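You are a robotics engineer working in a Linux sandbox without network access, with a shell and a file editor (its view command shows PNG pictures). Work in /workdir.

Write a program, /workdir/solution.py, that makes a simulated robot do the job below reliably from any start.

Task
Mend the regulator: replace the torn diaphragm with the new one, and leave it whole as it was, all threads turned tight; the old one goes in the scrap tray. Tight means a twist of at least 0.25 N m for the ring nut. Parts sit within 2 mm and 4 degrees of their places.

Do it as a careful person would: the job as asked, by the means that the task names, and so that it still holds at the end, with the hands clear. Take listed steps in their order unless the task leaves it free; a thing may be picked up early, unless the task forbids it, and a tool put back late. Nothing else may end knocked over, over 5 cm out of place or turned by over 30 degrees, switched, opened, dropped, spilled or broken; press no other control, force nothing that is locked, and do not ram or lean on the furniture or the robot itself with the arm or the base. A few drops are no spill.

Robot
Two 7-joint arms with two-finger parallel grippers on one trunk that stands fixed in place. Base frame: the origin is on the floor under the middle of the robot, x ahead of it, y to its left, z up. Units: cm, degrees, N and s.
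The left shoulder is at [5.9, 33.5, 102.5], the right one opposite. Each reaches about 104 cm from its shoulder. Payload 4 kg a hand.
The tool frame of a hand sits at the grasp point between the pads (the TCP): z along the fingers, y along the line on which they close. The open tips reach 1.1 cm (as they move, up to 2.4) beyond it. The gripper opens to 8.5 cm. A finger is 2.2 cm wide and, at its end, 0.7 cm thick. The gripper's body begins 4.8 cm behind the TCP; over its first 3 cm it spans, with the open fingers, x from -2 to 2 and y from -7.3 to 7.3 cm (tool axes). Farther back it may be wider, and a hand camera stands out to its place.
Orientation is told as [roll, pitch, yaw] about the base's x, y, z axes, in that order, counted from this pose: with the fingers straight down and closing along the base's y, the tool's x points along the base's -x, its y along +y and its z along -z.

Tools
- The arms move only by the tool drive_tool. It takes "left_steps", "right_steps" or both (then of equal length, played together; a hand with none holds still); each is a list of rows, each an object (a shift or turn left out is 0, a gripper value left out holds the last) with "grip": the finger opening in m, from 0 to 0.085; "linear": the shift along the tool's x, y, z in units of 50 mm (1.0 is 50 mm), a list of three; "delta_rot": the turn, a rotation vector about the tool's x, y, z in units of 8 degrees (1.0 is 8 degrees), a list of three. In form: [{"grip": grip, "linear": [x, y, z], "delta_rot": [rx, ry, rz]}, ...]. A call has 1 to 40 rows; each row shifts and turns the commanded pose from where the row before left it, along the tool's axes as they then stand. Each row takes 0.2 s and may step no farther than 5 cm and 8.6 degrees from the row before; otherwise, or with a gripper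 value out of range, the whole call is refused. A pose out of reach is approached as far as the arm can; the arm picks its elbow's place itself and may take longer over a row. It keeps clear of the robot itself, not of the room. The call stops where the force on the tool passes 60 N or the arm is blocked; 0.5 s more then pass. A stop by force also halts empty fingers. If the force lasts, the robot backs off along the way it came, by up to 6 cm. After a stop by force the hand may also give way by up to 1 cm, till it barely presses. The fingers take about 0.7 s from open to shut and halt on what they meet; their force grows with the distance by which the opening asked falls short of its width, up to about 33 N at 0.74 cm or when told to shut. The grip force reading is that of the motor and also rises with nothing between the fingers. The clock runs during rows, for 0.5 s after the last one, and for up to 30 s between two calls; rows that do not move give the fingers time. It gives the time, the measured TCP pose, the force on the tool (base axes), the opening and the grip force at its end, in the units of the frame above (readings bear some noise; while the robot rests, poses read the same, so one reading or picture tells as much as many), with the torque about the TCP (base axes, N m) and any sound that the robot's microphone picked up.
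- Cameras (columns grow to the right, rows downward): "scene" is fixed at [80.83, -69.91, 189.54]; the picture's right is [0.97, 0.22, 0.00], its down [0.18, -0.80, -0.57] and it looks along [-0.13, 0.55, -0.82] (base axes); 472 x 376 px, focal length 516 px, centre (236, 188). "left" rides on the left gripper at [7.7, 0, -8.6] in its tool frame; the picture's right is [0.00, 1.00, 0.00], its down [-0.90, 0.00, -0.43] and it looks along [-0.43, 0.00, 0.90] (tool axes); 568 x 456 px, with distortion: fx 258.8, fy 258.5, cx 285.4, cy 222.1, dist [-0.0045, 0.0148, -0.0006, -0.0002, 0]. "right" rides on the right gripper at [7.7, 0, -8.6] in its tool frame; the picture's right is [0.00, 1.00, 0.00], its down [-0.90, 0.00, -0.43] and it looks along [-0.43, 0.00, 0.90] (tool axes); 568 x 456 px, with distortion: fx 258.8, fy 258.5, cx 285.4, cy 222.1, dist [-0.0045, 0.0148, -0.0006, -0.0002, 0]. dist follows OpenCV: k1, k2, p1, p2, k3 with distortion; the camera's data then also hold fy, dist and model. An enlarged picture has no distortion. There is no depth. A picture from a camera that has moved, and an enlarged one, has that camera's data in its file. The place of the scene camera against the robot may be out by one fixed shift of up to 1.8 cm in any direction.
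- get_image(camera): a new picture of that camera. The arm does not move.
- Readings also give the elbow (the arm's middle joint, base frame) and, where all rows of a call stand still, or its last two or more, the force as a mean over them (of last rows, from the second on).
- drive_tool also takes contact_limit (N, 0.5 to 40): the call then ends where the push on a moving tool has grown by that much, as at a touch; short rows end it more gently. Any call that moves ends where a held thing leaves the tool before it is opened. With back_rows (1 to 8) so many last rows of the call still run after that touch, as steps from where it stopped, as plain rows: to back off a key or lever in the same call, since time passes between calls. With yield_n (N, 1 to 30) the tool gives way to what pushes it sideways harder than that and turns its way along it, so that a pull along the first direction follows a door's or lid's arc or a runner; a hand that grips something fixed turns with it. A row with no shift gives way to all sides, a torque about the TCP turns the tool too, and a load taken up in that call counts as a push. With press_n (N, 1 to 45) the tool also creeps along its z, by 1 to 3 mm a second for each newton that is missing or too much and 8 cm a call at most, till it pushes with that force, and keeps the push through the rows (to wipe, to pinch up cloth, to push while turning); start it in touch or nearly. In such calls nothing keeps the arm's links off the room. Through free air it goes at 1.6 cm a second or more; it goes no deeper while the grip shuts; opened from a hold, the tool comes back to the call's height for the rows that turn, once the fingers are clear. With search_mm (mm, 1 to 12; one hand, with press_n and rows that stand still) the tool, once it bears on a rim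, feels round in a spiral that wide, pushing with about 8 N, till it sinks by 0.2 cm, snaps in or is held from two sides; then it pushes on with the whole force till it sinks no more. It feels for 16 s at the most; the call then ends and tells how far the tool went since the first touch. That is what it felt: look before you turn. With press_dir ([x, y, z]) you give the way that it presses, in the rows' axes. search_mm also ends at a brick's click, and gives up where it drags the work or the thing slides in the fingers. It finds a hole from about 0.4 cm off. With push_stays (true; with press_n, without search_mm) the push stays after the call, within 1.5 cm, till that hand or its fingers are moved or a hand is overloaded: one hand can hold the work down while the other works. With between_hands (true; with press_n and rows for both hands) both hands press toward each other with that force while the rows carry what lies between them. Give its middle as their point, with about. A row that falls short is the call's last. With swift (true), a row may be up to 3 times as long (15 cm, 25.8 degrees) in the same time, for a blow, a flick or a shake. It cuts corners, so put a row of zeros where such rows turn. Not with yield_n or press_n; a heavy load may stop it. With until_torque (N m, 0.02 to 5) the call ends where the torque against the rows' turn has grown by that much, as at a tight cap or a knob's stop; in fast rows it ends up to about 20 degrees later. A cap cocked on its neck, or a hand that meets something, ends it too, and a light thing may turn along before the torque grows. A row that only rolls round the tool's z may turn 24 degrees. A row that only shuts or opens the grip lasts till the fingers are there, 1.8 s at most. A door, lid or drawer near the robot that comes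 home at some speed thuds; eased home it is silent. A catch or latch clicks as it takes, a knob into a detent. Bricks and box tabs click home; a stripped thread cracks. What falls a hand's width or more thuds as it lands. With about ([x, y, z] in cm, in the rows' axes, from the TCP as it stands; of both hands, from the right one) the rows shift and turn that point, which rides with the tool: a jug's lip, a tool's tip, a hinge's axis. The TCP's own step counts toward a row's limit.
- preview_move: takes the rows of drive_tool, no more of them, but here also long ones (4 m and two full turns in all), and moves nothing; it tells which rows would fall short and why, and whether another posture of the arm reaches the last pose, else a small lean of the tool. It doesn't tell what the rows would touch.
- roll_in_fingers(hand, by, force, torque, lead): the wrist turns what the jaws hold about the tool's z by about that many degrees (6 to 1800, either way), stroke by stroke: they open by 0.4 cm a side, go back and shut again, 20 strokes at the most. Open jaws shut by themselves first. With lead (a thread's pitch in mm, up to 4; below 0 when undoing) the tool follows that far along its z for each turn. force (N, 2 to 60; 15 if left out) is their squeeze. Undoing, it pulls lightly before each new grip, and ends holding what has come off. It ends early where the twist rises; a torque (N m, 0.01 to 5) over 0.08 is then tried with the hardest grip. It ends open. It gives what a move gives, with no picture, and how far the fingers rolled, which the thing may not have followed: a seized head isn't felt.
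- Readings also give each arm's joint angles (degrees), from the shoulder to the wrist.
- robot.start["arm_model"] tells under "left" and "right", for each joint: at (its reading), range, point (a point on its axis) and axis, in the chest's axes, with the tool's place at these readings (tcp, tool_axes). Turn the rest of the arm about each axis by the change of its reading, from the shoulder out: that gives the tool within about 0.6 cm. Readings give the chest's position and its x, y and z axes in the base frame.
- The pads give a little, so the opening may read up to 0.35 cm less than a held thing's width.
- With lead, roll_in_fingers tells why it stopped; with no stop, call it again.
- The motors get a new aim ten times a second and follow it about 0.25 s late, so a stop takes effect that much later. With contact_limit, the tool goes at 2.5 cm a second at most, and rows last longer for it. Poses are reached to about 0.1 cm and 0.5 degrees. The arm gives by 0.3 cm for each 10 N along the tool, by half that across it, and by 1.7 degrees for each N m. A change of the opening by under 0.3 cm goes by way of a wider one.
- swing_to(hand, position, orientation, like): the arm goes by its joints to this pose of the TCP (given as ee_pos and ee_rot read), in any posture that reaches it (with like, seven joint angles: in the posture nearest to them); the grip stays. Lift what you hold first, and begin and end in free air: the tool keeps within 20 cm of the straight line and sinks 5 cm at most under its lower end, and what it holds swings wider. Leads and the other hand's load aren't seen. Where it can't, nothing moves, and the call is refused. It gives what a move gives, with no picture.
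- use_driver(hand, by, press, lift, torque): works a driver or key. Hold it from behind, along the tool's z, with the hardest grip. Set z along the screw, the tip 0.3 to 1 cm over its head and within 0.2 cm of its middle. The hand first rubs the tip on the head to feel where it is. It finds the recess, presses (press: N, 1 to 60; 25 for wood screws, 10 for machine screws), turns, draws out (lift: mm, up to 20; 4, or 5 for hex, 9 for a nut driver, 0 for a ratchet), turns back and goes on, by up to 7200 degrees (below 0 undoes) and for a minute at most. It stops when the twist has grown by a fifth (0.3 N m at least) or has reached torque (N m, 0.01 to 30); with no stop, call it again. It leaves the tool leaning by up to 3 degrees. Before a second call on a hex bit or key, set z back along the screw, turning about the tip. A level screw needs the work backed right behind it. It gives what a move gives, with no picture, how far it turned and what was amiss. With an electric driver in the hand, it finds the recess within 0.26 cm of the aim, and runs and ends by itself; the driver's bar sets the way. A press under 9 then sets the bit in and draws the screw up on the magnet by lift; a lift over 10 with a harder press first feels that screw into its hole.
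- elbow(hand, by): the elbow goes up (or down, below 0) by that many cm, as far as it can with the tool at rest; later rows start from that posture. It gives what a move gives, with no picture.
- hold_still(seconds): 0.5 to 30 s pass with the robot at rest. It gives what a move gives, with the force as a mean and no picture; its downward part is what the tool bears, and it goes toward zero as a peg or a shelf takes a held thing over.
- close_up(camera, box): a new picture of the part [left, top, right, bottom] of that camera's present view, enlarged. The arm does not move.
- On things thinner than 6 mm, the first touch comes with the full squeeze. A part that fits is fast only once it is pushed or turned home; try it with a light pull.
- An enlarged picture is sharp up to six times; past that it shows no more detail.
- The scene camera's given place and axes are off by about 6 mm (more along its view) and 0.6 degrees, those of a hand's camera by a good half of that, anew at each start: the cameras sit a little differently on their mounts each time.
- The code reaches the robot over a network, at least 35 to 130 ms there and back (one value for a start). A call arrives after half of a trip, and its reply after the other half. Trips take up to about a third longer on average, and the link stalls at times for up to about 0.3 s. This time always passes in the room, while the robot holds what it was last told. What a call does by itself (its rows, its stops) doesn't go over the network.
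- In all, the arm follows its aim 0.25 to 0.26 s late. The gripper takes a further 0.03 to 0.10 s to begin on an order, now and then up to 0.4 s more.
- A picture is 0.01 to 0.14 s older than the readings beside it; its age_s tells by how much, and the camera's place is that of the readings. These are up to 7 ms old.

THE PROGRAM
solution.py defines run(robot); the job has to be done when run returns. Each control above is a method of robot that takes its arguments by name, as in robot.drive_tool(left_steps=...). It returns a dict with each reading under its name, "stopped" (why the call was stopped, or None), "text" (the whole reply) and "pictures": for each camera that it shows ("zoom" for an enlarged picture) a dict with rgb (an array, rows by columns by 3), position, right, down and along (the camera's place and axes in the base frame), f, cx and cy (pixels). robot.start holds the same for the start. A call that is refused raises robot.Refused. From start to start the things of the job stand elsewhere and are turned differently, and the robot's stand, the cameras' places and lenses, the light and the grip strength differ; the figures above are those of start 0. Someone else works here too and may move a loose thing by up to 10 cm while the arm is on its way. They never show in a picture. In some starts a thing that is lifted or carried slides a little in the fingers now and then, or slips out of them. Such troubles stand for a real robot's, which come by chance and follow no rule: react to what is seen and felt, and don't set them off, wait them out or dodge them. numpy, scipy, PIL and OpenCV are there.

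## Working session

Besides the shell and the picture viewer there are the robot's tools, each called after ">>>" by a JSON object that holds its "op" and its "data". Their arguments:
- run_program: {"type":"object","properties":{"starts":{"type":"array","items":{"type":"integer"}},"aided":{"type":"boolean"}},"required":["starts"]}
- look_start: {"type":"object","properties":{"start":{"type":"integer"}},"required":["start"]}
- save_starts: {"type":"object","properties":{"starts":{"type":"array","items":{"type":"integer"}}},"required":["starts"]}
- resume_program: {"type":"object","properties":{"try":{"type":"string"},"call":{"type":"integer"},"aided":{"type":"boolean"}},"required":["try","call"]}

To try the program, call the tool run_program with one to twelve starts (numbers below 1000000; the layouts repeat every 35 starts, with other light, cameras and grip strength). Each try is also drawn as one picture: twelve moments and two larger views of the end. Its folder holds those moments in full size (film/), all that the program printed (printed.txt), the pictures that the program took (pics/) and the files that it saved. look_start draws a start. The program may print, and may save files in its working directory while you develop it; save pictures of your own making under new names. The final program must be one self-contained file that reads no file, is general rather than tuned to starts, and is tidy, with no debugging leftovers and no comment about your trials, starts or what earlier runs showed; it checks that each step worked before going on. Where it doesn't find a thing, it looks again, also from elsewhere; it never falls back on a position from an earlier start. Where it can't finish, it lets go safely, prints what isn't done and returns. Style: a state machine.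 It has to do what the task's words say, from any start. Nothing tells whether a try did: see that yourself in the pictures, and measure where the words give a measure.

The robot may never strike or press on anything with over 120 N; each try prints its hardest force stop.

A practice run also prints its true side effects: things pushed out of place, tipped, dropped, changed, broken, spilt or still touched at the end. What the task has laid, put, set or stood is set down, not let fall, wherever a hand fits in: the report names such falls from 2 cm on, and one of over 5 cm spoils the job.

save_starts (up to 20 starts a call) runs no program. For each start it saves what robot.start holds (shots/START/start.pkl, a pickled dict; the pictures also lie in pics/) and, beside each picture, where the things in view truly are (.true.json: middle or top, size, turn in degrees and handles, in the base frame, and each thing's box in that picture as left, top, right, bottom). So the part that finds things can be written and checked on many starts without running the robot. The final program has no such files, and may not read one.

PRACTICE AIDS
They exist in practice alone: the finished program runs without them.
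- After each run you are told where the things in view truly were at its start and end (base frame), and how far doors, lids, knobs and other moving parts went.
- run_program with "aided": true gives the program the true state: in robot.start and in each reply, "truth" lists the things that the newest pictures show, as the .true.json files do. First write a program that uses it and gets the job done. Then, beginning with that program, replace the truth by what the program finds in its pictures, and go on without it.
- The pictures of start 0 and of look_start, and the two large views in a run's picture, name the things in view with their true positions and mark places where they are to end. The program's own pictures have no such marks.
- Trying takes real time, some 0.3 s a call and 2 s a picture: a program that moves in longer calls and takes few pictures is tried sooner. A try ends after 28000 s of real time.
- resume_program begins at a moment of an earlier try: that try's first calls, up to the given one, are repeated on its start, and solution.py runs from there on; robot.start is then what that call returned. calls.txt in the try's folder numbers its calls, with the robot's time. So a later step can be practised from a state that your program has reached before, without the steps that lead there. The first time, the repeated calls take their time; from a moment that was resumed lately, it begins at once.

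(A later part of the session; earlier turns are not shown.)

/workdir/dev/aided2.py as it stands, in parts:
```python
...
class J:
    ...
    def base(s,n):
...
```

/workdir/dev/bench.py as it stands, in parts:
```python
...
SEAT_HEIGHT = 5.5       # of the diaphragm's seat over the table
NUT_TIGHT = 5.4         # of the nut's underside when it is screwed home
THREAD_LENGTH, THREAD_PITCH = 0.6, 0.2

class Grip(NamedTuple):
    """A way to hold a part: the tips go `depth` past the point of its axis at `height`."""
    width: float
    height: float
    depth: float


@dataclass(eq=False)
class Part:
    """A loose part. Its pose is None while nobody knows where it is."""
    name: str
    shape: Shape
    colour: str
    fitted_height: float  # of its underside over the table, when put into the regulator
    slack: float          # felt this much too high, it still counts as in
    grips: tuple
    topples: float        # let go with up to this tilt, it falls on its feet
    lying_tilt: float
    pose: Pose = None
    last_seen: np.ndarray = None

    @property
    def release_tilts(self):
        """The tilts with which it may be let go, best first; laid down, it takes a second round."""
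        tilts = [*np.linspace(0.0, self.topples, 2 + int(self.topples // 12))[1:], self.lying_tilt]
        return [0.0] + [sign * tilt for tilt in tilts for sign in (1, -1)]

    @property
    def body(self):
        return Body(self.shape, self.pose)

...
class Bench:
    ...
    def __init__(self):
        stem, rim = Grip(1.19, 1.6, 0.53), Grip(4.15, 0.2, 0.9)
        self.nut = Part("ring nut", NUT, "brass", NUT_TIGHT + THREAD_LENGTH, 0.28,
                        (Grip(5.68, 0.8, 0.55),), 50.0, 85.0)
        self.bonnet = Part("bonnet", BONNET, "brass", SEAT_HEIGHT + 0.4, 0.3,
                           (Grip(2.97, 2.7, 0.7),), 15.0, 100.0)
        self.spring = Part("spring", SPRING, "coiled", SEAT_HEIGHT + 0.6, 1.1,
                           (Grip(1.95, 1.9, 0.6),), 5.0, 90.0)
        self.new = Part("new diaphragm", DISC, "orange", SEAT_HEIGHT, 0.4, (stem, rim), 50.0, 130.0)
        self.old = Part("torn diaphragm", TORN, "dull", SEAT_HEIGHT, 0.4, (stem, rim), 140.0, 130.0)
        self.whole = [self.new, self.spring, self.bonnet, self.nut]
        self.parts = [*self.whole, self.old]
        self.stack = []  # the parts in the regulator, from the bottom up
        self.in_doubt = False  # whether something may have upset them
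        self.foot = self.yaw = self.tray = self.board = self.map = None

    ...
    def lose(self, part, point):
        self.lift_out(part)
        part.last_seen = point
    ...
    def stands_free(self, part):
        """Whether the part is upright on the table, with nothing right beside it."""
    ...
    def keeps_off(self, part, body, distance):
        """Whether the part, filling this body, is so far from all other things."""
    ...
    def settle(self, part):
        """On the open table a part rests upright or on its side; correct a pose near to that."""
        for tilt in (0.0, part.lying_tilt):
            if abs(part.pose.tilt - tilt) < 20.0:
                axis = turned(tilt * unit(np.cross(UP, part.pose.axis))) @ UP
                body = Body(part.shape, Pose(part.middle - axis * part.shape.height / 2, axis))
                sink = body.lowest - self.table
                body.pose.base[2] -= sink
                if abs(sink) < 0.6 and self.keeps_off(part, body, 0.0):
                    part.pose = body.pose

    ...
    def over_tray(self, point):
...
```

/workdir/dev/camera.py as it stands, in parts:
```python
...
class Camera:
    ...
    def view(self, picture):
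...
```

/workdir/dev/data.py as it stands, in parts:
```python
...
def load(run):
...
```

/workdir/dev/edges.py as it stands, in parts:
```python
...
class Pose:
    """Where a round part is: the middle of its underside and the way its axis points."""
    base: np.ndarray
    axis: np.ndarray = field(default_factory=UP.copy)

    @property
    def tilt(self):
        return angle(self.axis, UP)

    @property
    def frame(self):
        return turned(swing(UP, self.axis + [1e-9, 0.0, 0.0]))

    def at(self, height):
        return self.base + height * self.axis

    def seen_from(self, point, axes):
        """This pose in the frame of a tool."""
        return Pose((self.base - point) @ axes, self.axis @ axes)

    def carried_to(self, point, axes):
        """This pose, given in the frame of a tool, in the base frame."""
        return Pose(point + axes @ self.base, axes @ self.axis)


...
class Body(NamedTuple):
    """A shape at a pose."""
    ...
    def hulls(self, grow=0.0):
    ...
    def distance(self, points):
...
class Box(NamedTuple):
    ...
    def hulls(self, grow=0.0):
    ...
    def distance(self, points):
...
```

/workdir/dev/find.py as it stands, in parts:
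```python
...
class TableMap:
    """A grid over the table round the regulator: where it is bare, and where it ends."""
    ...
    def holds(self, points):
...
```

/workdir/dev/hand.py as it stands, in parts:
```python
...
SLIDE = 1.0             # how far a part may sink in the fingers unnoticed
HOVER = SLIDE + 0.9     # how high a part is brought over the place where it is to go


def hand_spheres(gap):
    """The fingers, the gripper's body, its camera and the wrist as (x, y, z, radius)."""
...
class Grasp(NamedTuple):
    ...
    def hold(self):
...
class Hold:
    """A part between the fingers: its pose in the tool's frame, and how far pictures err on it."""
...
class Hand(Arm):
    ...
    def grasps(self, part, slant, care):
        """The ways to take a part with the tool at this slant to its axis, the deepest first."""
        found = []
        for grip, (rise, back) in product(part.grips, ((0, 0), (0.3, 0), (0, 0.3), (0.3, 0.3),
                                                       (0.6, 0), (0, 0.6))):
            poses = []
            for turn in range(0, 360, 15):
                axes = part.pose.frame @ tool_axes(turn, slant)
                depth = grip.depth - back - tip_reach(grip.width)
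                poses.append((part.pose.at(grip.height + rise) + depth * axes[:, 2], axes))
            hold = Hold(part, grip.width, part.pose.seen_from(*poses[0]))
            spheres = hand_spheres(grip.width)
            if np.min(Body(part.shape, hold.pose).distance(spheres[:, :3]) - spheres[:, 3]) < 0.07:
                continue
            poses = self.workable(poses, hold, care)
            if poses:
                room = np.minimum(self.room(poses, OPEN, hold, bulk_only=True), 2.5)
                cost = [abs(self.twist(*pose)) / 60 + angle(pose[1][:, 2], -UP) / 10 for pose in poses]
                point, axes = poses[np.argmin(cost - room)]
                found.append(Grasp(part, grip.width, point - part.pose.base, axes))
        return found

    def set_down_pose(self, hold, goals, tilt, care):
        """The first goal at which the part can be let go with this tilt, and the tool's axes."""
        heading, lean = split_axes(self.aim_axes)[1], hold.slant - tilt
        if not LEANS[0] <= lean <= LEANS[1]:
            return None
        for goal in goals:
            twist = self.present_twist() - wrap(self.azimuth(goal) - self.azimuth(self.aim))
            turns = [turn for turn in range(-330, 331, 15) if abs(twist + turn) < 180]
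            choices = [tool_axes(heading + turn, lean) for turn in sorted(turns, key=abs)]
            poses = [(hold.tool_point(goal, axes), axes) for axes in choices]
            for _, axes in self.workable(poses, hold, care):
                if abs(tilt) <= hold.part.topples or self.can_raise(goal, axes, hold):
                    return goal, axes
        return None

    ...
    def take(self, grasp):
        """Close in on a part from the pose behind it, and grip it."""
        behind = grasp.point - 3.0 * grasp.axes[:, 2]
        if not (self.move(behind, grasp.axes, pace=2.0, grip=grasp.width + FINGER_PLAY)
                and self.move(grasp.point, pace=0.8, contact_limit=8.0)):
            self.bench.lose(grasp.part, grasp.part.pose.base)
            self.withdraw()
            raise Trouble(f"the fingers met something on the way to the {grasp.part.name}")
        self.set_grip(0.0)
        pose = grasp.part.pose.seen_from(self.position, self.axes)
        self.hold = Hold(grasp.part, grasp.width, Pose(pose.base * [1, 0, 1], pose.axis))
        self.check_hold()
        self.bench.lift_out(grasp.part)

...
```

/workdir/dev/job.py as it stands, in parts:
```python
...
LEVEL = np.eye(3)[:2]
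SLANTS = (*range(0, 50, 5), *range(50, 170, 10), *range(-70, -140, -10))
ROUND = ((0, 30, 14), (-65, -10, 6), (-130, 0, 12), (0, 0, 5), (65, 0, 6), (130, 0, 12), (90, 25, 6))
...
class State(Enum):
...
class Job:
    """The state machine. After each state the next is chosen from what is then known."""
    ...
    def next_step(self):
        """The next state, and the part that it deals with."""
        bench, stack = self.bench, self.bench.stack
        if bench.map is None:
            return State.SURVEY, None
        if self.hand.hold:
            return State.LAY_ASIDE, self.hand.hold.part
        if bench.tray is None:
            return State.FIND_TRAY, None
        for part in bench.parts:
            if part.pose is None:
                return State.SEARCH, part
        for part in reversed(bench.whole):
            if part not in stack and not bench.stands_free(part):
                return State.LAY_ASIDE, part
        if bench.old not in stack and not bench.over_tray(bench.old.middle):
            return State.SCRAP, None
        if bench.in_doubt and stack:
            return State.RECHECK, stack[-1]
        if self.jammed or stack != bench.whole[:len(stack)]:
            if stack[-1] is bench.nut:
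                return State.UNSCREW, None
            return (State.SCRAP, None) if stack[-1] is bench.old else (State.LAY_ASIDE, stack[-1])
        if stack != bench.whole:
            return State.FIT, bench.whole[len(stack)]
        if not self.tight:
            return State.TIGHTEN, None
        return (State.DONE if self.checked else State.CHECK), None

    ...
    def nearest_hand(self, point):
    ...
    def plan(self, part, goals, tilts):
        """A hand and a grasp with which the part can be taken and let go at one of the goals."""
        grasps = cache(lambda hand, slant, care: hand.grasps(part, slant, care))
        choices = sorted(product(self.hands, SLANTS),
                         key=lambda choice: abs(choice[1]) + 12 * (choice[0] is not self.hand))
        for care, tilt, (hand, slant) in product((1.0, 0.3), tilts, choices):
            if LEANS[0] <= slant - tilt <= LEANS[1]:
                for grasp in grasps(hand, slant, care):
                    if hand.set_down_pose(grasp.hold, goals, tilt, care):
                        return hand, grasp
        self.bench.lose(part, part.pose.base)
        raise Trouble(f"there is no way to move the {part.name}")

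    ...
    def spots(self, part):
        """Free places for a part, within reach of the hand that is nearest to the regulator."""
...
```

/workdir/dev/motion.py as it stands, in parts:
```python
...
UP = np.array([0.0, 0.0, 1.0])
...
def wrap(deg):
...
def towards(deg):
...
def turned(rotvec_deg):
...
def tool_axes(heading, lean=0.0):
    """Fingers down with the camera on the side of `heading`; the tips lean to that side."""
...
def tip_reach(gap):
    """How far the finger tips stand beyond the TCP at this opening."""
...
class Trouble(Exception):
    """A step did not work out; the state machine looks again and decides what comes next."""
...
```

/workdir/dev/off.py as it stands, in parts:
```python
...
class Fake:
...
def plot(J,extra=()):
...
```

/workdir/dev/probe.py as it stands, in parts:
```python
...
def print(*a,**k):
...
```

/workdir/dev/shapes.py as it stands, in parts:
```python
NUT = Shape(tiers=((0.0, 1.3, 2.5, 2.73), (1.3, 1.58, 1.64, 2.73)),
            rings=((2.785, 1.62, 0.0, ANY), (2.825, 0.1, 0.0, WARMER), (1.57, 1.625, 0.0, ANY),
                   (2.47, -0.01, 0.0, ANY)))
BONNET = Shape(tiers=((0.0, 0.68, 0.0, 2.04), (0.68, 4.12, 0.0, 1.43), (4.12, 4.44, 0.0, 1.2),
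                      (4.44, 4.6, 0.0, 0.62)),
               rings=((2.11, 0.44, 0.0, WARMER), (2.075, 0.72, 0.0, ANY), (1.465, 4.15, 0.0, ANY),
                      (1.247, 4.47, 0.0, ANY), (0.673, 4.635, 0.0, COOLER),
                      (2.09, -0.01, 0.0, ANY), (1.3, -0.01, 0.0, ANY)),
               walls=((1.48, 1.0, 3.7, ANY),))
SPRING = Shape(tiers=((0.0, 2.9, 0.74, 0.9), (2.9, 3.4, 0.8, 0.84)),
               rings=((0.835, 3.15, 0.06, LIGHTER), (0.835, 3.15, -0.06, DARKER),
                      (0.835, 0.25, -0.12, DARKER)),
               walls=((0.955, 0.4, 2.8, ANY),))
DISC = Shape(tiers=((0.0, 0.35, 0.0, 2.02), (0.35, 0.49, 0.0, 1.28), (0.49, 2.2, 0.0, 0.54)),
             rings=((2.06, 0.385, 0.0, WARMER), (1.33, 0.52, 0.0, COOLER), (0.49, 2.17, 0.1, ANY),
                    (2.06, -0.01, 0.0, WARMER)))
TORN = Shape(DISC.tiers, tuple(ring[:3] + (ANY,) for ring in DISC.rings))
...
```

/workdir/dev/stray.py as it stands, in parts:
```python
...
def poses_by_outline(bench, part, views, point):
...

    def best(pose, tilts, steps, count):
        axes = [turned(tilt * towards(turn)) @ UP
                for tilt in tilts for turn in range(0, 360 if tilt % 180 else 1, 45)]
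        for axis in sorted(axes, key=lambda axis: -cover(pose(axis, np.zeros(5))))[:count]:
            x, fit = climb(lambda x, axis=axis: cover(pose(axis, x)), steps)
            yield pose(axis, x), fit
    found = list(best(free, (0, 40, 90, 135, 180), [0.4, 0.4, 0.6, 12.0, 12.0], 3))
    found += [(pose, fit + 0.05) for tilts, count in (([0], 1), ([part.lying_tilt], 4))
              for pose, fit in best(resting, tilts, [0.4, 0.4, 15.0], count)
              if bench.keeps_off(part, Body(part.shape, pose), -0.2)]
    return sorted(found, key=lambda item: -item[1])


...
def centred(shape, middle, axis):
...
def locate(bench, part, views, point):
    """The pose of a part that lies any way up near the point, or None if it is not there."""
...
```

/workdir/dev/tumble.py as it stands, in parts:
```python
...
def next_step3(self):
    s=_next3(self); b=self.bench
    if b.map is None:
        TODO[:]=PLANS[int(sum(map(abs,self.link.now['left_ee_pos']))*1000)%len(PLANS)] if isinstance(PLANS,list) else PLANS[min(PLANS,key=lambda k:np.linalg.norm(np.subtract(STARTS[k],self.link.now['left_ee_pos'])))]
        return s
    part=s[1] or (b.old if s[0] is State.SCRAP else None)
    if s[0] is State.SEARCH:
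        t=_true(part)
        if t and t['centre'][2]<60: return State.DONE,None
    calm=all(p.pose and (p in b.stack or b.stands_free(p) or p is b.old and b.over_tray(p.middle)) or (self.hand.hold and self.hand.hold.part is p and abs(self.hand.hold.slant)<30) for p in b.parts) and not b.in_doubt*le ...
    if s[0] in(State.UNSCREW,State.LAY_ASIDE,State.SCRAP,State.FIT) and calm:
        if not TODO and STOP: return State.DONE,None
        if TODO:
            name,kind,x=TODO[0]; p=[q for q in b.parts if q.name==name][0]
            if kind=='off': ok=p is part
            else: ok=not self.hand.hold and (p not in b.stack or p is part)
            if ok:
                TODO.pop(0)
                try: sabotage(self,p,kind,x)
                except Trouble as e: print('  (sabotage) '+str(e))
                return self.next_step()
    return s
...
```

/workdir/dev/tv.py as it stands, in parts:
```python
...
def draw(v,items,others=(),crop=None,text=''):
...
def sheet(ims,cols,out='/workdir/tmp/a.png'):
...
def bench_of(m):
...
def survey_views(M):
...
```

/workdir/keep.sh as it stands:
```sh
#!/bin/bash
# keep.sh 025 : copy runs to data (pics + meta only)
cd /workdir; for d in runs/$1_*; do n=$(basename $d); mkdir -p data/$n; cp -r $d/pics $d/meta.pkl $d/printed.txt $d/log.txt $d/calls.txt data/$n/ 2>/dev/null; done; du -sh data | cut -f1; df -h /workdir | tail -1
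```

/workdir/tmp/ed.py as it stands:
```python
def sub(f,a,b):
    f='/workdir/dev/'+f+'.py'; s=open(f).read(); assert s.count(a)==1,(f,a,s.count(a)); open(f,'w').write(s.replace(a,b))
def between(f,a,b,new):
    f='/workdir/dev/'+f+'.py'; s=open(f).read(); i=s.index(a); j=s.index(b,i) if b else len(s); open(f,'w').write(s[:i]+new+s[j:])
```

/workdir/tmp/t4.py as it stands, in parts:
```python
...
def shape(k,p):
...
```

```bash
cd /workdir && ./keep.sh 036; grep -v "fit#" runs/036_start51/log.txt | cut -c1-200 | head -70
```

```text
833M
/dev/vda        252G  4.4G   77G   6% /
0 SURVEY 
38 SEARCH new diaphragm
  LOCATE#28 new diaphragm at [ 62.63 -13.71  74.53] -> (array([ 62.62, -14.02,  75.09]), 'tilt 0') true ([62.6, -14.0, 75.1], 0) 2.0s
100 UNSCREW 
192 LAY_ASIDE ring nut
    drop left [67.81  9.42 74.03] slant -0 lean 0 twist 131
   ! 194.1 ['stopped in row 6 (left hand): the held thing left the tool; the commanded pose is now the measured one']
LAY_ASIDE: the ring nut is not in the fingers
198 SEARCH ring nut
  LOCATE#31 ring nut at [60.81  1.42 84.53] -> (array([60.81,  1.43, 80.87]), 'tilt 1') true ([60.8, 1.4, 80.8], 0) 2.9s
216 UNSCREW 
242 LAY_ASIDE ring nut
    drop left [67.81  9.42 74.03] slant -0 lean 0 twist 131
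    lower 0.47
254 LAY_ASIDE bonnet
    drop left [63.81 16.42 74.03] slant -0 lean 0 twist -14
    lower -0.07
276 LAY_ASIDE spring
    drop left [68.81  3.42 74.03] slant -0 lean 0 twist -20
    lower 0.05
295 SCRAP 
    drop right [ 74.04 -20.89  74.43] slant 0 lean 0 twist 20
    drop right [ 73.95 -20.97  74.43] slant 0 lean 0 twist 20
    lower 0.52
327 FIT new diaphragm
    drop right [60.81  1.42 79.53] slant 0 lean 0 twist -17
    lower 0.73
350 FIT spring
    drop right [60.81  1.42 80.13] slant 10 lean 10 twist 43
    lower -0.22
373 FIT bonnet
    drop left [60.81  1.42 79.93] slant 0 lean 0 twist -90
   ! 393.7 ['stopped in row 10 (left hand): the held thing left the tool; the commanded pose is now the measured one']
FIT: the bonnet is not in the fingers
398 SEARCH bonnet
  LOCATE#50 bonnet at [66.62 17.75 74.53] -> (array([67.97, 18.2 , 75.71]), 'tilt 99') true ([68.0, 18.2, 75.8], 100) 4.5s
418 LAY_ASIDE bonnet
LAY_ASIDE: there is no way to move the bonnet
418 SEARCH bonnet
  LOCATE#55 bonnet at [66.92 17.81 74.53] -> (array([67.93, 18.19, 75.78]), 'tilt 99') true ([68.0, 18.2, 75.8], 100) 4.5s
446 LAY_ASIDE bonnet
LAY_ASIDE: there is no way to move the bonnet
446 SEARCH bonnet
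  LOCATE#60 bonnet at [66.91 17.8  74.53] -> (array([67.94, 18.2 , 75.72]), 'tilt 99') true ([68.0, 18.2, 75.8], 100) 5.6s
473 LAY_ASIDE bonnet
LAY_ASIDE: there is no way to move the bonnet
473 SEARCH bonnet
  LOCATE#65 bonnet at [66.89 17.81 74.53] -> (array([67.93, 18.22, 75.73]), 'tilt 99') true ([68.0, 18.2, 75.8], 100) 5.3s
503 LAY_ASIDE bonnet
LAY_ASIDE: there is no way to move the bonnet
503 SEARCH bonnet
  LOCATE#70 bonnet at [66.88 17.82 74.53] -> (array([67.94, 18.2 , 75.75]), 'tilt 99') true ([68.0, 18.2, 75.8], 100) 5.5s
534 LAY_ASIDE bonnet
LAY_ASIDE: there is no way to move the bonnet
534 SEARCH bonnet
  LOCATE#75 bonnet at [66.92 17.79 74.53] -> (array([67.92, 18.19, 75.75]), 'tilt 99') true ([68.0, 18.2, 75.8], 100) 4.6s
573 LAY_ASIDE bonnet
LAY_ASIDE: there is no way to move the bonnet
573 SEARCH bonnet
  LOCATE#80 bonnet at [66.9  17.79 74.53] -> (array([67.95, 18.26, 75.76]), 'tilt 100') true ([68.0, 18.2, 75.8], 100) 4.7s
604 LAY_ASIDE bonnet
LAY_ASIDE: there is no way to move the bonnet
604 SEARCH bonnet
  LOCATE#85 bonnet at [66.91 17.81 74.53] -> (array([67.94, 18.2 , 75.74]), 'tilt 99') true ([68.0, 18.2, 75.8], 100) 5.4s
631 LAY_ASIDE bonnet
LAY_ASIDE: there is no way to move the bonnet
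631 SEARCH bonnet
  LOCATE#90 bonnet at [66.92 17.81 74.53] -> (array([67.96, 18.2 , 75.75]), 'tilt 99') true ([68.0, 18.2, 75.8], 100) 5.5s
659 LAY_ASIDE bonnet
LAY_ASIDE: there is no way to move the bonnet
```

View /workdir/runs/036_start51/film.png

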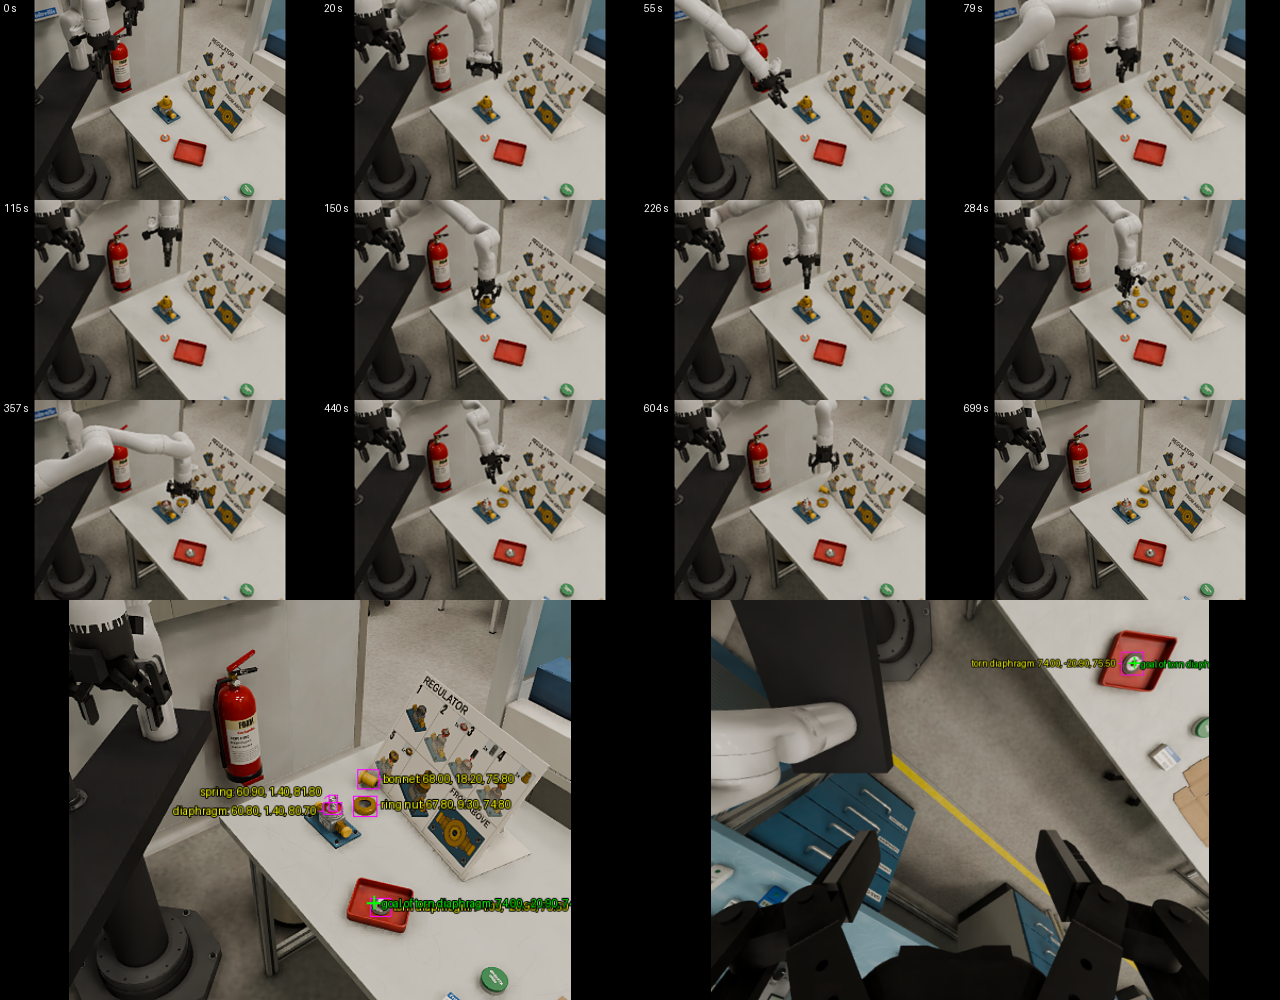

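```bash
cd /workdir && export OMP_NUM_THREADS=1 && cat > tmp/t27.py <<'E'
exec(open('/workdir/dev/off.py').read())
run='036_start51'; M=load(run)
V,b0=survey_views(M); m=M[50]; b=bench_of(m); b.map=TableMap(V,b.foot)
m=M[49]; b=bench_of(m); b.map=TableMap(V,b.foot)
Vs=[view(k,m['mount']) for k in M[47:50]]
part=b.bonnet; part.pose=locate(b,part,Vs,m['locate'][1]); b.settle(part); print(part.pose)
J=Job(Fake(16)); J.bench=b
for h in J.hands: h.bench=b
J.hand=J.hands[0]
print('board',b.board, b.board.distance(part.middle))
for h in J.hands:
  for care in (1,.3):
    print(h.side,care,[(s,len(g)) for s in SLANTS if (g:=h.grasps(part,s,care))])
sheet([draw(v,[(BONNET,part.pose)]) for v in Vs]+[plot(J)],2)
pickle.dump(1,open('/dev/null','wb'))
E
python3 tmp/t27.py
```

```text
Pose(base=array([65.88, 19.05, 76.16]), axis=array([ 0.91, -0.37, -0.17]))
board Box(middle=array([87.65, 15.09, 84.12]), axes=array([[ 0.58,  0.39, -0.71],
       [-0.81,  0.28, -0.51],
       [ 0.  ,  0.87,  0.49]]), half=array([29.59, 16.01,  6.  ])) 2.3795552505858026
left 1 []
left 0.3 []
right 1 []
right 0.3 []
```

View /workdir/tmp/a.png

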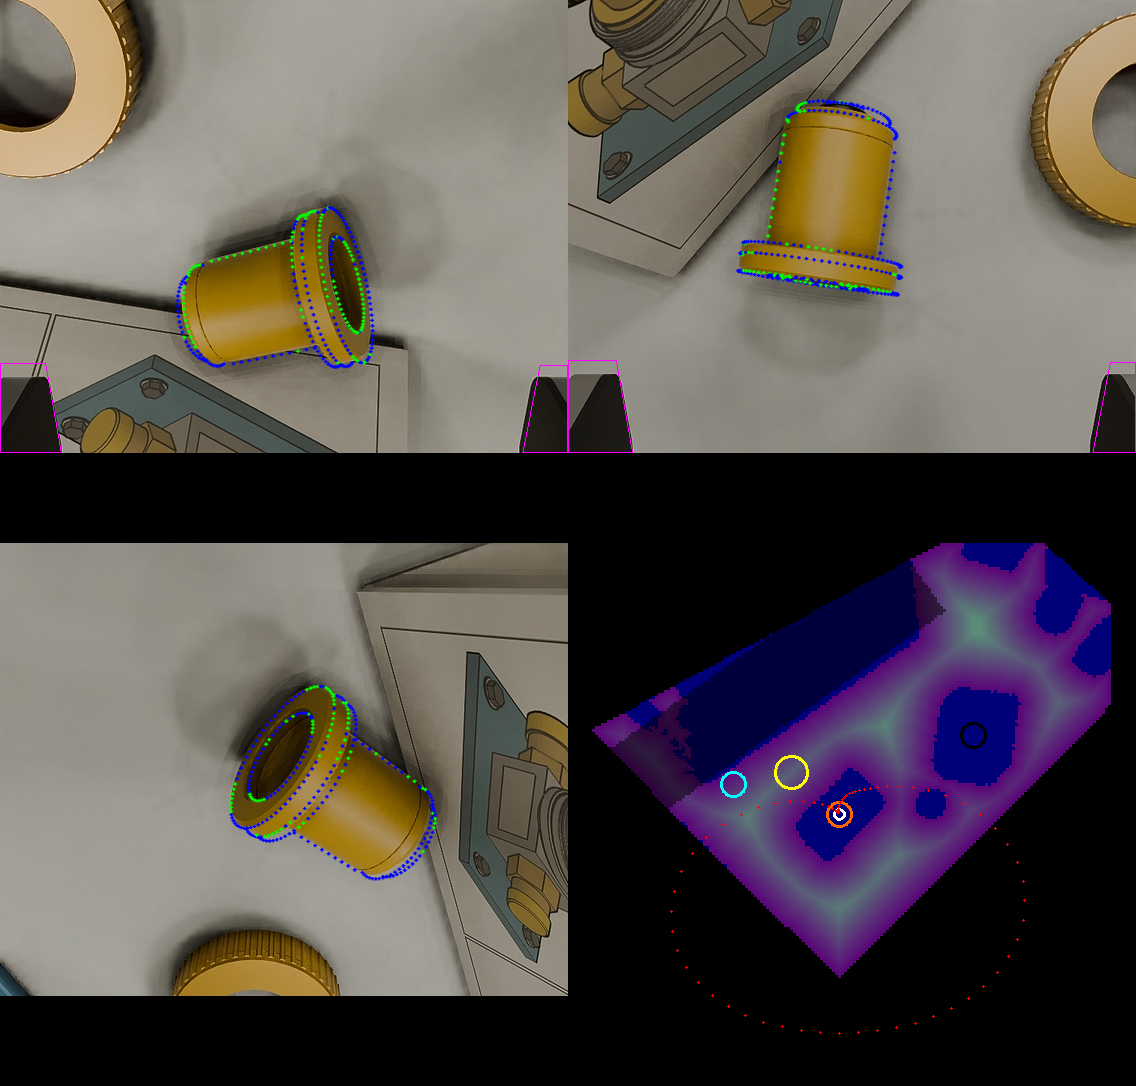

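```bash
cd /workdir && for s in 45 47 48 53 54; do echo "== $s"; grep -v "fit#" runs/036_start$s/log.txt | grep -B3 -A7 "not in the fingers" | cut -c1-170; done; grep -h "  ! " runs/036_*/log.txt | sed 's/[0-9.]\+/N/g' | sort | uniq -c | sort -rn | head; grep -h "fit#" runs/036_*/log.txt | awk '{for(i=1;i<=NF;i++) if($i=="q") print $(i+1), $0}' | sort -n | awk '$1>0.45' | head -5 | cut -c1-150
```

```text
== 45
    lower -0.05
338 FIT bonnet
    drop left [64.36  4.95 79.96] slant 0 lean 0 twist 11
FIT: the bonnet is not in the fingers
351 SEARCH bonnet
  LOCATE#47 bonnet at [71.69 20.41 74.56] -> (array([71.32, 20.03, 76.28]), 'tilt 0') true ([71.3, 20.0, 76.4], 0) 3.7s
371 FIT bonnet
    drop left [64.36  4.95 79.96] slant -0 lean 0 twist 11
    lower 0.07
399 FIT ring nut
    drop left [64.36  4.95 80.06] slant -0 lean 0 twist 26
== 47
194 LAY_ASIDE ring nut
    drop left [58.36 15.95 74.03] slant 0 lean 0 twist -78
   ! 196.1 ['stopped in row 6 (left hand): the held thing left the tool; the commanded pose is now the measured one']
LAY_ASIDE: the ring nut is not in the fingers
200 SEARCH ring nut
  LOCATE#31 ring nut at [64.36  4.95 84.53] -> (array([64.36,  4.93, 80.87]), 'tilt 1') true ([64.3, 4.9, 80.8], 0) 2.5s
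217 UNSCREW 
245 LAY_ASIDE ring nut
    drop left [58.36 15.95 74.03] slant 0 lean 0 twist -78
    lower 0.07
260 LAY_ASIDE bonnet
== 48
165 LAY_ASIDE bonnet
    drop left [65.34 21.96 74.06] slant -0 lean 0 twist -34
   ! 177.6 ['stopped in row 2 (left hand): the held thing left the tool; the commanded pose is now the measured one']
LAY_ASIDE: the bonnet is not in the fingers
180 SEARCH bonnet
  LOCATE#22 bonnet at [64.34  4.96 83.56] -> (array([64.33,  4.97, 82.26]), 'tilt 0') true ([64.3, 5.0, 82.3], 0) 3.5s
194 LAY_ASIDE bonnet
    drop left [65.34 21.96 74.06] slant -0 lean 0 twist -35
    lower -0.07
219 LAY_ASIDE spring
    drop left [64.34 -5.04 74.06] slant 0 lean 0 twist 3
== 53
    lower -0.05
339 FIT bonnet
    drop right [64.35  4.96 79.96] slant 5 lean 5 twist -3
FIT: the bonnet is not in the fingers
352 SEARCH bonnet
  LOCATE#47 bonnet at [56.82 -0.43 74.56] -> (array([60.23, -4.31, 76.29]), 'tilt 0') true ([60.3, -4.4, 76.4], 0) 3.6s
  LOCATE#50 bonnet at [60.23 -4.31 76.29] -> (array([60.28, -4.34, 76.33]), 'tilt 0') true ([60.3, -4.4, 76.4], 0) 2.8s
404 FIT bonnet
    drop left [64.35  4.96 79.96] slant 0 lean 0 twist -34
    lower -0.02
432 FIT ring nut
== 54
    drop left [64.35  4.97 79.89] slant 0 lean 0 twist -19
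    lower 0.01
358 FIT ring nut
FIT: the ring nut is not in the fingers
370 SEARCH ring nut
  LOCATE#49 ring nut at [80.66  8.92 74.49] -> (array([80.51,  8.89, 74.79]), 'tilt 1') true ([80.5, 8.9, 74.8], 0) 3.4s
386 FIT ring nut
    drop left [64.35  4.97 79.99] slant 15 lean 15 twist 11
    lower -0.00
414 TIGHTEN 
    roll -280 -> -280 [-0.15  0.01  0.03] 36.8
      4    ! N ['stopped in row N (left hand): the held thing left the tool; the commanded pose is now the measured one']
0.46     fit#55 bonnet 1 q 0.46 d [ 0.02 -0.02 -0.  ] tilt 98.8  
0.46     fit#6 ring nut 2 q 0.46 d [ 0.43 -0.45 -1.45] tilt 0.0 err [ 0.21 -0.   -0.17] 
0.46     fit#70 bonnet 3 q 0.46 d [-0.01  0.   -0.07] tilt 98.7  
0.46     fit#75 bonnet 1 q 0.46 d [0.01 0.05 0.  ] tilt 98.8  
0.46     fit#85 bonnet 1 q 0.46 d [ 0.01 -0.02 -0.  ] tilt 99.0  
```

```bash
cd /workdir && export OMP_NUM_THREADS=1 && cat > tmp/t28.py <<'E'
# Monte Carlo: parts lying against things
exec(open('/workdir/dev/off.py').read())
def setup(run):
    M=load(run); V,b0=survey_views(M); m=[m for m in M if m['tag'].startswith('FIT bonnet')][0]; b=bench_of(m); b.map=TableMap(V,b.foot)
    J=Job(Fake(int(run.split('start')[1])%35)); J.bench=b
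    for h in J.hands: h.bench=b
    J.hand=J.nearest_hand(b.foot); return J
def against(J,part,tilt,kind,rng):
    b=J.bench; part.pose=None
    if part in b.stack: b.stack.remove(part)
    for _ in range(500):
        axis=turned(tilt*towards(rng.uniform(0,360)))@UP
        p=b.foot+rng.uniform(7,18)*towards(rng.uniform(0,360)); pose=centred(part.shape,p,axis); pose.base[2]+=b.table-Body(part.shape,pose).lowest
        if not b.map.holds(p) or b.over_tray(p) or not b.keeps_off(part,Body(part.shape,pose),0.1): continue
        way=towards(rng.uniform(0,360))
        for k in range(60):
            pose=Pose(pose.base+.15*way,axis)
            if not b.keeps_off(part,Body(part.shape,pose),0.05):
                skin=np.vstack(Body(part.shape,pose).hulls())
                k='board' if b.board.distance(skin).min()<.06 else 'tray' if b.tray.distance(skin).min()<.06 else 'part' if any(o.pose and o not in b.stack and o.body.distance(skin).min()<.06 for o in b.parts) else 'reg'
                if k==kind: return Pose(pose.base-.1*way,axis)
                break
if __name__=='__main__':
  rng=np.random.default_rng(1); N=int(os.environ.get('N',4)) if (os:=__import__('os')) else 0
  Js=[setup(r) for r in ['036_start51','036_start49','036_start47']]
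  for name,tilt in eval(sys.argv[1]):
    for kind in ('board','reg','tray','part'):
        res=[]; t0=time.time()
        for J in Js:
            part=getattr(J.bench,name); keep=part.pose; st=list(J.bench.stack)
            for k in range(N):
                part.pose=against(J,part,tilt,kind,rng)
                if not part.pose: continue
                try: h,g=J.plan(part,J.spots(part),part.release_tilts); res.append('%.1f/%d'%(g.width,g.hold.slant))
                except Trouble: res.append('X')
            part.pose=keep; J.bench.stack[:]=st; J.bench.in_doubt=False
        print(name,tilt,kind,'fail %d/%d'%(res.count('X'),len(res)),' '.join(res),'%.0fs'%(time.time()-t0),flush=True)
E
(timeout 550 python3 tmp/t28.py "[('bonnet',100),('bonnet',0),('spring',90)]" > tmp/o1 2>&1 &) ; timeout 550 python3 tmp/t28.py "[('nut',0),('nut',180),('nut',90)]" > tmp/o2 2>&1; sleep 20; cat tmp/o1 tmp/o2
```

```text
bonnet 100 board fail 6/12 X X 3.0/109 X 3.0/70 X 3.0/90 3.0/60 X X 3.0/-69 3.0/80 29s
bonnet 100 reg fail 2/12 3.0/49 3.0/90 3.0/90 3.0/60 3.0/-90 3.0/79 X 3.0/69 X 3.0/-79 3.0/69 3.0/99 15s
bonnet 100 tray fail 4/12 X 3.0/69 3.0/79 X 3.0/79 3.0/-69 X 3.0/109 3.0/59 3.0/79 3.0/49 X 27s
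bonnet 100 part fail 2/12 X 3.0/-69 3.0/110 3.0/89 3.0/69 3.0/70 3.0/-79 3.0/90 3.0/-69 3.0/100 3.0/59 X 32s
bonnet 0 board fail 0/12 3.0/44 3.0/44 3.0/39 3.0/44 3.0/60 3.0/34 3.0/34 3.0/60 3.0/29 3.0/29 3.0/29 3.0/39 11s
bonnet 0 reg fail 0/12 3.0/4 3.0/0 3.0/0 3.0/0 3.0/0 3.0/0 3.0/0 3.0/0 3.0/0 3.0/4 3.0/4 3.0/0 5s
bonnet 0 tray fail 0/12 3.0/0 3.0/0 3.0/0 3.0/24 3.0/0 3.0/4 3.0/15 3.0/20 3.0/0 3.0/0 3.0/0 3.0/9 14s
bonnet 0 part fail 0/12 3.0/4 3.0/0 3.0/0 3.0/0 3.0/0 3.0/0 3.0/0 3.0/0 3.0/0 3.0/0 3.0/0 3.0/0 7s
spring 90 board fail 9/12 1.9/59 1.9/69 X X X 1.9/109 X X X X X X 31s
spring 90 reg fail 7/12 1.9/-70 X 1.9/100 1.9/59 X 1.9/70 X X 1.9/89 X X X 26s
spring 90 tray fail 8/12 X X X 1.9/70 X 1.9/79 X X 1.9/-69 X 1.9/129 X 36s
spring 90 part fail 8/12 X X 1.9/79 1.9/119 X X X X 1.9/69 1.9/89 X X 31s
nut 0 board fail 0/12 5.7/9 5.7/19 5.7/0 5.7/14 5.7/0 5.7/0 5.7/59 5.7/59 5.7/39 5.7/39 5.7/59 5.7/34 16s
nut 0 reg fail 0/12 5.7/0 5.7/0 5.7/0 5.7/4 5.7/0 5.7/0 5.7/0 5.7/0 5.7/0 5.7/9 5.7/0 5.7/0 3s
nut 0 tray fail 0/12 5.7/9 5.7/0 5.7/0 5.7/4 5.7/0 5.7/0 5.7/0 5.7/0 5.7/0 5.7/0 5.7/9 5.7/0 14s
nut 0 part fail 0/12 5.7/0 5.7/0 5.7/0 5.7/0 5.7/0 5.7/9 5.7/9 5.7/0 5.7/4 5.7/5 5.7/9 5.7/9 25s
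nut 180 board fail 7/12 5.7/149 X 5.7/149 X 5.7/140 5.7/150 X X X 5.7/139 X X 31s
nut 180 reg fail 4/12 5.7/149 5.7/149 5.7/149 X 5.7/139 5.7/139 5.7/150 X X X 5.7/149 5.7/149 23s
nut 180 tray fail 4/12 X 5.7/150 5.7/150 5.7/149 5.7/149 5.7/150 X X 5.7/149 5.7/149 X 5.7/149 27s
nut 180 part fail 8/12 X 5.7/149 5.7/149 5.7/149 X X X X X 5.7/139 X X 34s
nut 90 board fail 2/12 X 5.7/79 5.7/89 5.7/110 5.7/90 5.7/-70 5.7/79 5.7/-80 5.7/90 X 5.7/79 5.7/69 28s
nut 90 reg fail 0/12 5.7/-70 5.7/35 5.7/99 5.7/39 5.7/39 5.7/60 5.7/79 5.7/34 5.7/39 5.7/34 5.7/40 5.7/-70 12s
nut 90 tray fail 0/12 5.7/44 5.7/69 5.7/89 5.7/59 5.7/69 5.7/-79 5.7/79 5.7/90 5.7/-70 5.7/100 5.7/40 5.7/120 26s
nut 90 part fail 3/12 5.7/149 5.7/120 5.7/109 5.7/89 X 5.7/79 X 5.7/99 5.7/109 X 5.7/109 5.7/-70 31s
```

```bash
cd /workdir/tmp && grep -n "lying_tilt\|\.slant" ../dev/*.py | cut -c1-150; cat > e.py <<'E'
from ed import *
between('bench','class Grip(NamedTuple):','    @property\n    def body','''class Grip(NamedTuple):
    """A way to hold a part: the tips go `depth` past the point of its axis at `height`."""
    width: float
    height: float
    depth: float
    by_ends: bool = False


@dataclass(eq=False)
class Part:
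    """A loose part. Its pose is None while nobody knows where it is."""
    name: str
    shape: Shape
    colour: str
    fitted_height: float  # of its underside over the table, when put into the regulator
    slack: float          # felt this much too high, it still counts as in
    grips: tuple
    topples: float        # let go with up to this tilt, it falls on its feet
    lying_tilts: tuple    # the other tilts with which it stays at rest
    pose: Pose = None
    last_seen: np.ndarray = None
    balked: int = 0       # how often there was no way to move it

    @property
    def release_tilts(self):
        """The tilts with which it may be let go, best first; laid down, it takes a second round."""
        tilts = np.linspace(0.0, self.topples, 2 + int(self.topples // 12))[1:]
        return [0.0] + [sign * tilt for tilt in (*tilts, *self.lying_tilts) for sign in (1, -1)]

''')
between('bench','        stem, rim = Grip','        self.whole = ','''        self.nut = Part("ring nut", NUT, "brass", NUT_TIGHT + THREAD_LENGTH, 0.28,
                        (Grip(5.68, 0.8, 0.55), Grip(1.6, 0.8, -0.5, True)), 50.0, (85.0, 180.0))
        self.bonnet = Part("bonnet", BONNET, "brass", SEAT_HEIGHT + 0.4, 0.3,
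                           (Grip(2.97, 2.7, 0.7), Grip(2.97, 3.4, 0.9), Grip(4.2, 0.1, 0.9),
                            Grip(4.65, 2.3, 0.9, True)), 15.0, (100.0,))
        self.spring = Part("spring", SPRING, "coiled", SEAT_HEIGHT + 0.6, 1.1,
                           (Grip(1.95, 1.9, 0.6), Grip(3.4, 1.7, 0.6, True)), 5.0, (90.0,))
        grips = Grip(1.19, 1.6, 0.53), Grip(4.15, 0.2, 0.9)
        self.new = Part("new diaphragm", DISC, "orange", SEAT_HEIGHT, 0.4, grips, 50.0, (130.0,))
        self.old = Part("torn diaphragm", TORN, "dull", SEAT_HEIGHT, 0.4, grips, 140.0, (130.0,))
''')
sub('bench','for tilt in (0.0, part.lying_tilt):','for tilt in (0.0, *part.lying_tilts):')
sub('bench','"""On the open table a part rests upright or on its side; correct a pose near to that."""','"""On the open table a part rests at one of a few tilts; correct a pose near to that."""')
sub('stray','([part.lying_tilt], 4)','(part.lying_tilts, 4)')
sub('hand','''    @property
    def slant(self):
        """The lean of the tool at which the part is upright."""
        return float(np.degrees(np.arctan2(self.pose.axis[0], -self.pose.axis[2])))
''','''    def lean_for(self, tilt):
        """The lean of the tool that gives the part this tilt; held by its ends, it stays level."""
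        x, y, z = self.pose.axis
        if abs(y) > 0.7:
            return 0.0 if abs(abs(tilt) - 90.0) <= 10.0 else np.inf
        return wrap(np.degrees(np.arctan2(x, -z)) - tilt)
''')
sub('hand','hold.slant - tilt','hold.lean_for(tilt)')
sub('hand','''        for grip, (rise, back) in product(part.grips, ((0, 0), (0.3, 0), (0, 0.3), (0.3, 0.3),
                                                       (0.6, 0), (0, 0.6))):
            poses = []
            for turn in range(0, 360, 15):
                axes = part.pose.frame @ tool_axes(turn, slant)
                depth = grip.depth - back - tip_reach(grip.width)
                poses.append((part.pose.at(grip.height + rise) + depth * axes[:, 2], axes))
''','''        grips = [grip for grip in part.grips if abs(slant) == 90 or not grip.by_ends]
        for grip, (rise, back) in product(grips, EASINGS):
            poses = []
            for turn in range(0, 360, 15):
                axes = part.pose.frame @ tool_axes(turn, slant)
                along = part.pose.axis
                if grip.by_ends:
                    axes, along = axes @ turned(UP * 90.0), axes[:, 1] * np.sign(slant)
                depth = grip.depth - back - tip_reach(grip.width)
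                poses.append((part.pose.at(grip.height) + rise * along + depth * axes[:, 2], axes))
''')
sub('hand','''HOVER = SLIDE + 0.9     # how high a part is brought over the place where it is to go
''','''HOVER = SLIDE + 0.9     # how high a part is brought over the place where it is to go
# where room is short, a grip is taken this much higher up and this much less deep
EASINGS = ((0, 0), (0.3, 0), (0, 0.3), (0.3, 0.3), (0.6, 0), (0, 0.6))
''')
sub('hand','''        self.hold = Hold(grasp.part, grasp.width, Pose(pose.base * [1, 0, 1], pose.axis))
''','''        pose.base[1] -= pose.at(grasp.part.shape.height / 2)[1]  # the fingers have centred it
        self.hold = Hold(grasp.part, grasp.width, pose)
''')
sub('job','SLANTS = (*range(0, 50, 5), *range(50, 170, 10), *range(-70, -140, -10))','SLANTS = (*range(0, 50, 5), *range(50, 190, 10), *range(-70, -180, -10))')
sub('job','''        for part in reversed(bench.whole):
            if part not in stack and not bench.stands_free(part):
                return State.LAY_ASIDE, part
''','''        astray = [part for part in bench.whole if part not in stack and not bench.stands_free(part)]
        if astray:
            return State.LAY_ASIDE, min(reversed(astray), key=lambda part: part.balked)
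''')
sub('job','''        self.bench.lose(part, part.pose.base)
        raise Trouble(f"there is no way to move''','''        part.balked += 1
        self.bench.lose(part, part.pose.base)
        raise Trouble(f"there is no way to move''')
E
python3 e.py; cd ..; sed -i 's/self.hand.hold.slant/self.hand.hold.lean_for(0)/' dev/probe.py dev/tumble.py; sed -i "s/'%.1f\/%d'%(g.width,g.hold.slant)/'%.1f\/%.0f'%(g.width,g.hold.lean_for(0))/" tmp/t28.py
export OMP_NUM_THREADS=1
(timeout 560 python3 tmp/t28.py "[('bonnet',100),('spring',90)]" > tmp/o1 2>&1 &) ; timeout 550 python3 tmp/t28.py "[('nut',180),('nut',90),('new',130),('new',0)]" > tmp/o2 2>&1; sleep 5; cat tmp/o1 tmp/o2
```

```text
../dev/bench.py:27:    lying_tilt: float
../dev/bench.py:34:        tilts = [*np.linspace(0.0, self.topples, 2 + int(self.topples // 12))[1:], self.lying_tilt]
../dev/bench.py:105:        for tilt in (0.0, part.lying_tilt):
../dev/droptest.py:8:    if h and len(poses)>3 and abs(h.slant)<45 and self.held_pose().tilt<5 and DROPS[h.part.name]<PLAN.get(h.part.name,0) and self
../dev/hand.py:119:        heading, lean = split_axes(self.aim_axes)[1], hold.slant - tilt
../dev/probe.py:56:    if VERBOSE: print('    drop',self.hand.side,r[0],'slant %.0f lean %.0f twist %.0f'%(self.hand.hold.slant,angle(r[1][:,2],-UP),s
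../dev/stray.py:80:    found += [(pose, fit + 0.05) for tilts, count in (([0], 1), ([part.lying_tilt], 4))
../dev/tumble.py:28:    calm=all(p.pose and (p in b.stack or b.stands_free(p) or p is b.old and b.over_tray(p.middle)) or (self.hand.hold and self.han
bonnet 100 board fail 0/12 4.2/90 4.7/inf 4.2/110 4.2/110 3.0/70 4.2/120 3.0/90 3.0/60 4.2/140 4.2/140 3.0/70 3.0/80 57s
bonnet 100 reg fail 0/12 3.0/50 4.2/100 3.0/90 3.0/60 4.7/inf 3.0/80 4.7/inf 3.0/70 4.7/inf 4.2/-70 3.0/70 4.7/inf 28s
bonnet 100 tray fail 0/12 4.2/120 4.2/90 3.0/80 4.2/70 4.2/80 3.0/-70 4.2/100 4.2/70 3.0/60 3.0/80 3.0/50 4.7/inf 60s
bonnet 100 part fail 0/12 4.7/inf 3.0/-70 4.7/inf 4.7/inf 4.7/inf 3.0/70 3.0/-80 4.2/80 4.7/inf 4.2/90 3.0/60 4.2/90 70s
spring 90 board fail 10/12 X X 1.9/60 X X X 1.9/70 X X X X X 43s
spring 90 reg fail 2/12 1.9/60 X 3.4/inf X 3.4/inf 3.4/inf 1.9/-70 1.9/80 3.4/inf 3.4/inf 1.9/80 3.4/inf 25s
spring 90 tray fail 10/12 X X X X X X X X X X 1.9/90 1.9/-70 59s
spring 90 part fail 8/12 X 1.9/70 X X 1.9/90 X X X X 3.4/inf 1.9/80 X 60s
nut 180 board fail 0/12 5.7/160 5.7/150 5.7/170 5.7/160 5.7/160 5.7/160 5.7/150 5.7/140 5.7/140 5.7/140 5.7/140 5.7/-140 41s
nut 180 reg fail 0/12 5.7/160 5.7/170 5.7/150 5.7/160 5.7/150 5.7/150 5.7/150 5.7/150 5.7/150 5.7/160 5.7/150 5.7/150 17s
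nut 180 tray fail 0/12 5.7/160 5.7/-180 5.7/150 5.7/160 5.7/160 5.7/150 5.7/150 5.7/-180 5.7/150 5.7/150 5.7/-170 5.7/150 32s
nut 180 part fail 0/12 5.7/150 5.7/160 5.7/150 5.7/150 5.7/170 5.7/-150 5.7/-150 5.7/160 5.7/-150 5.7/-170 5.7/-170 5.7/160 43s
nut 90 board fail 0/12 5.7/70 5.7/80 5.7/45 5.7/80 5.7/100 5.7/90 5.7/80 5.7/-70 5.7/100 1.6/inf 5.7/100 5.7/100 37s
nut 90 reg fail 0/12 5.7/35 5.7/35 1.6/inf 5.7/50 5.7/60 5.7/70 5.7/110 5.7/60 5.7/70 1.6/inf 5.7/70 5.7/70 18s
nut 90 tray fail 0/12 5.7/35 5.7/70 5.7/40 5.7/90 5.7/-70 5.7/35 5.7/40 5.7/60 5.7/110 5.7/100 5.7/45 5.7/110 18s
nut 90 part fail 2/12 X 5.7/45 1.6/inf 5.7/40 5.7/-80 5.7/80 X 1.6/inf 5.7/-70 5.7/-80 5.7/100 1.6/inf 34s
new 130 board fail 6/12 X X X X X 4.2/170 4.2/-70 4.2/150 4.2/-130 X 4.2/90 4.2/90 82s
new 130 reg fail 1/12 1.2/140 X 4.2/100 4.2/100 4.2/100 4.2/-120 1.2/-140 4.2/110 1.2/140 1.2/140 4.2/100 4.2/130 56s
new 130 tray fail 8/12 1.2/140 4.2/140 X X X X X 4.2/130 X 4.2/80 X X 87s
new 130 part fail 2/12 4.2/90 4.2/110 X 4.2/110 1.2/140 1.2/140 4.2/130 4.2/110 1.2/140 4.2/130 X 4.2/80 78s
```

```bash
cd /workdir/tmp && cat > e.py <<'E'
from ed import *
sub('bench','''                           (Grip(1.95, 1.9, 0.6), Grip(3.4, 1.7, 0.6, True)), 5.0, (90.0,))''','''                           (Grip(1.95, 1.9, 0.6), Grip(1.95, 2.9, 0.6), Grip(1.95, -0.1, 0.6),
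                            Grip(3.4, 1.7, 0.6, True)), 5.0, (90.0,))''')
sub('job','product((1.0, 0.3), tilts, choices)','product((1.0, 0.3, 0.0), tilts, choices)')
E
python3 e.py; cd ..; export OMP_NUM_THREADS=1
(timeout 560 python3 tmp/t28.py "[('spring',90)]" > tmp/o1 2>&1 &) ; timeout 550 python3 tmp/t28.py "[('new',130),('old',130)]" > tmp/o2 2>&1; sleep 5; cat tmp/o1 tmp/o2
```

```text
spring 90 board fail 0/12 1.9/80 3.4/inf 1.9/100 1.9/90 3.4/inf 1.9/-90 1.9/100 3.4/inf 1.9/100 1.9/80 1.9/100 1.9/110 150s
spring 90 reg fail 0/12 1.9/70 1.9/-70 1.9/100 1.9/-90 1.9/70 3.4/inf 1.9/70 3.4/inf 1.9/-80 1.9/80 1.9/80 1.9/60 53s
spring 90 tray fail 2/12 1.9/90 1.9/70 3.4/inf 1.9/-90 X 3.4/inf 1.9/-80 X 1.9/-90 1.9/50 1.9/-70 3.4/inf 100s
spring 90 part fail 0/12 3.4/inf 1.9/70 3.4/inf 1.9/90 1.9/120 1.9/80 1.9/90 1.9/80 3.4/inf 1.9/60 3.4/inf 1.9/80 90s
new 130 board fail 5/12 4.2/-130 X 4.2/-90 4.2/100 X 4.2/-120 X X 1.2/140 4.2/150 4.2/-180 X 130s
new 130 reg fail 0/12 4.2/110 4.2/110 4.2/130 4.2/140 4.2/130 4.2/130 4.2/80 1.2/140 4.2/-100 4.2/150 4.2/-110 4.2/100 45s
new 130 tray fail 2/12 1.2/140 4.2/110 1.2/140 X X 1.2/140 4.2/130 4.2/140 1.2/140 1.2/140 1.2/140 4.2/110 87s
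new 130 part fail 2/12 4.2/-70 4.2/-70 4.2/-80 1.2/140 4.2/120 4.2/-120 4.2/120 4.2/110 4.2/120 X 4.2/130 X 72s
old 130 board fail 5/12 X 4.2/-70 4.2/170 X 4.2/-160 X 4.2/130 1.2/-140 X 4.2/140 X 1.2/140 88s
old 130 reg fail 2/12 X 4.2/130 4.2/-130 4.2/110 4.2/-120 X 4.2/140 1.2/-140 1.2/140 1.2/140 4.2/150 4.2/110 48s
old 130 tray fail 3/12 4.2/-70 X 1.2/140 4.2/120 X 1.2/140 X 4.2/130 4.2/150 1.2/140 4.2/140 4.2/130 76s
```

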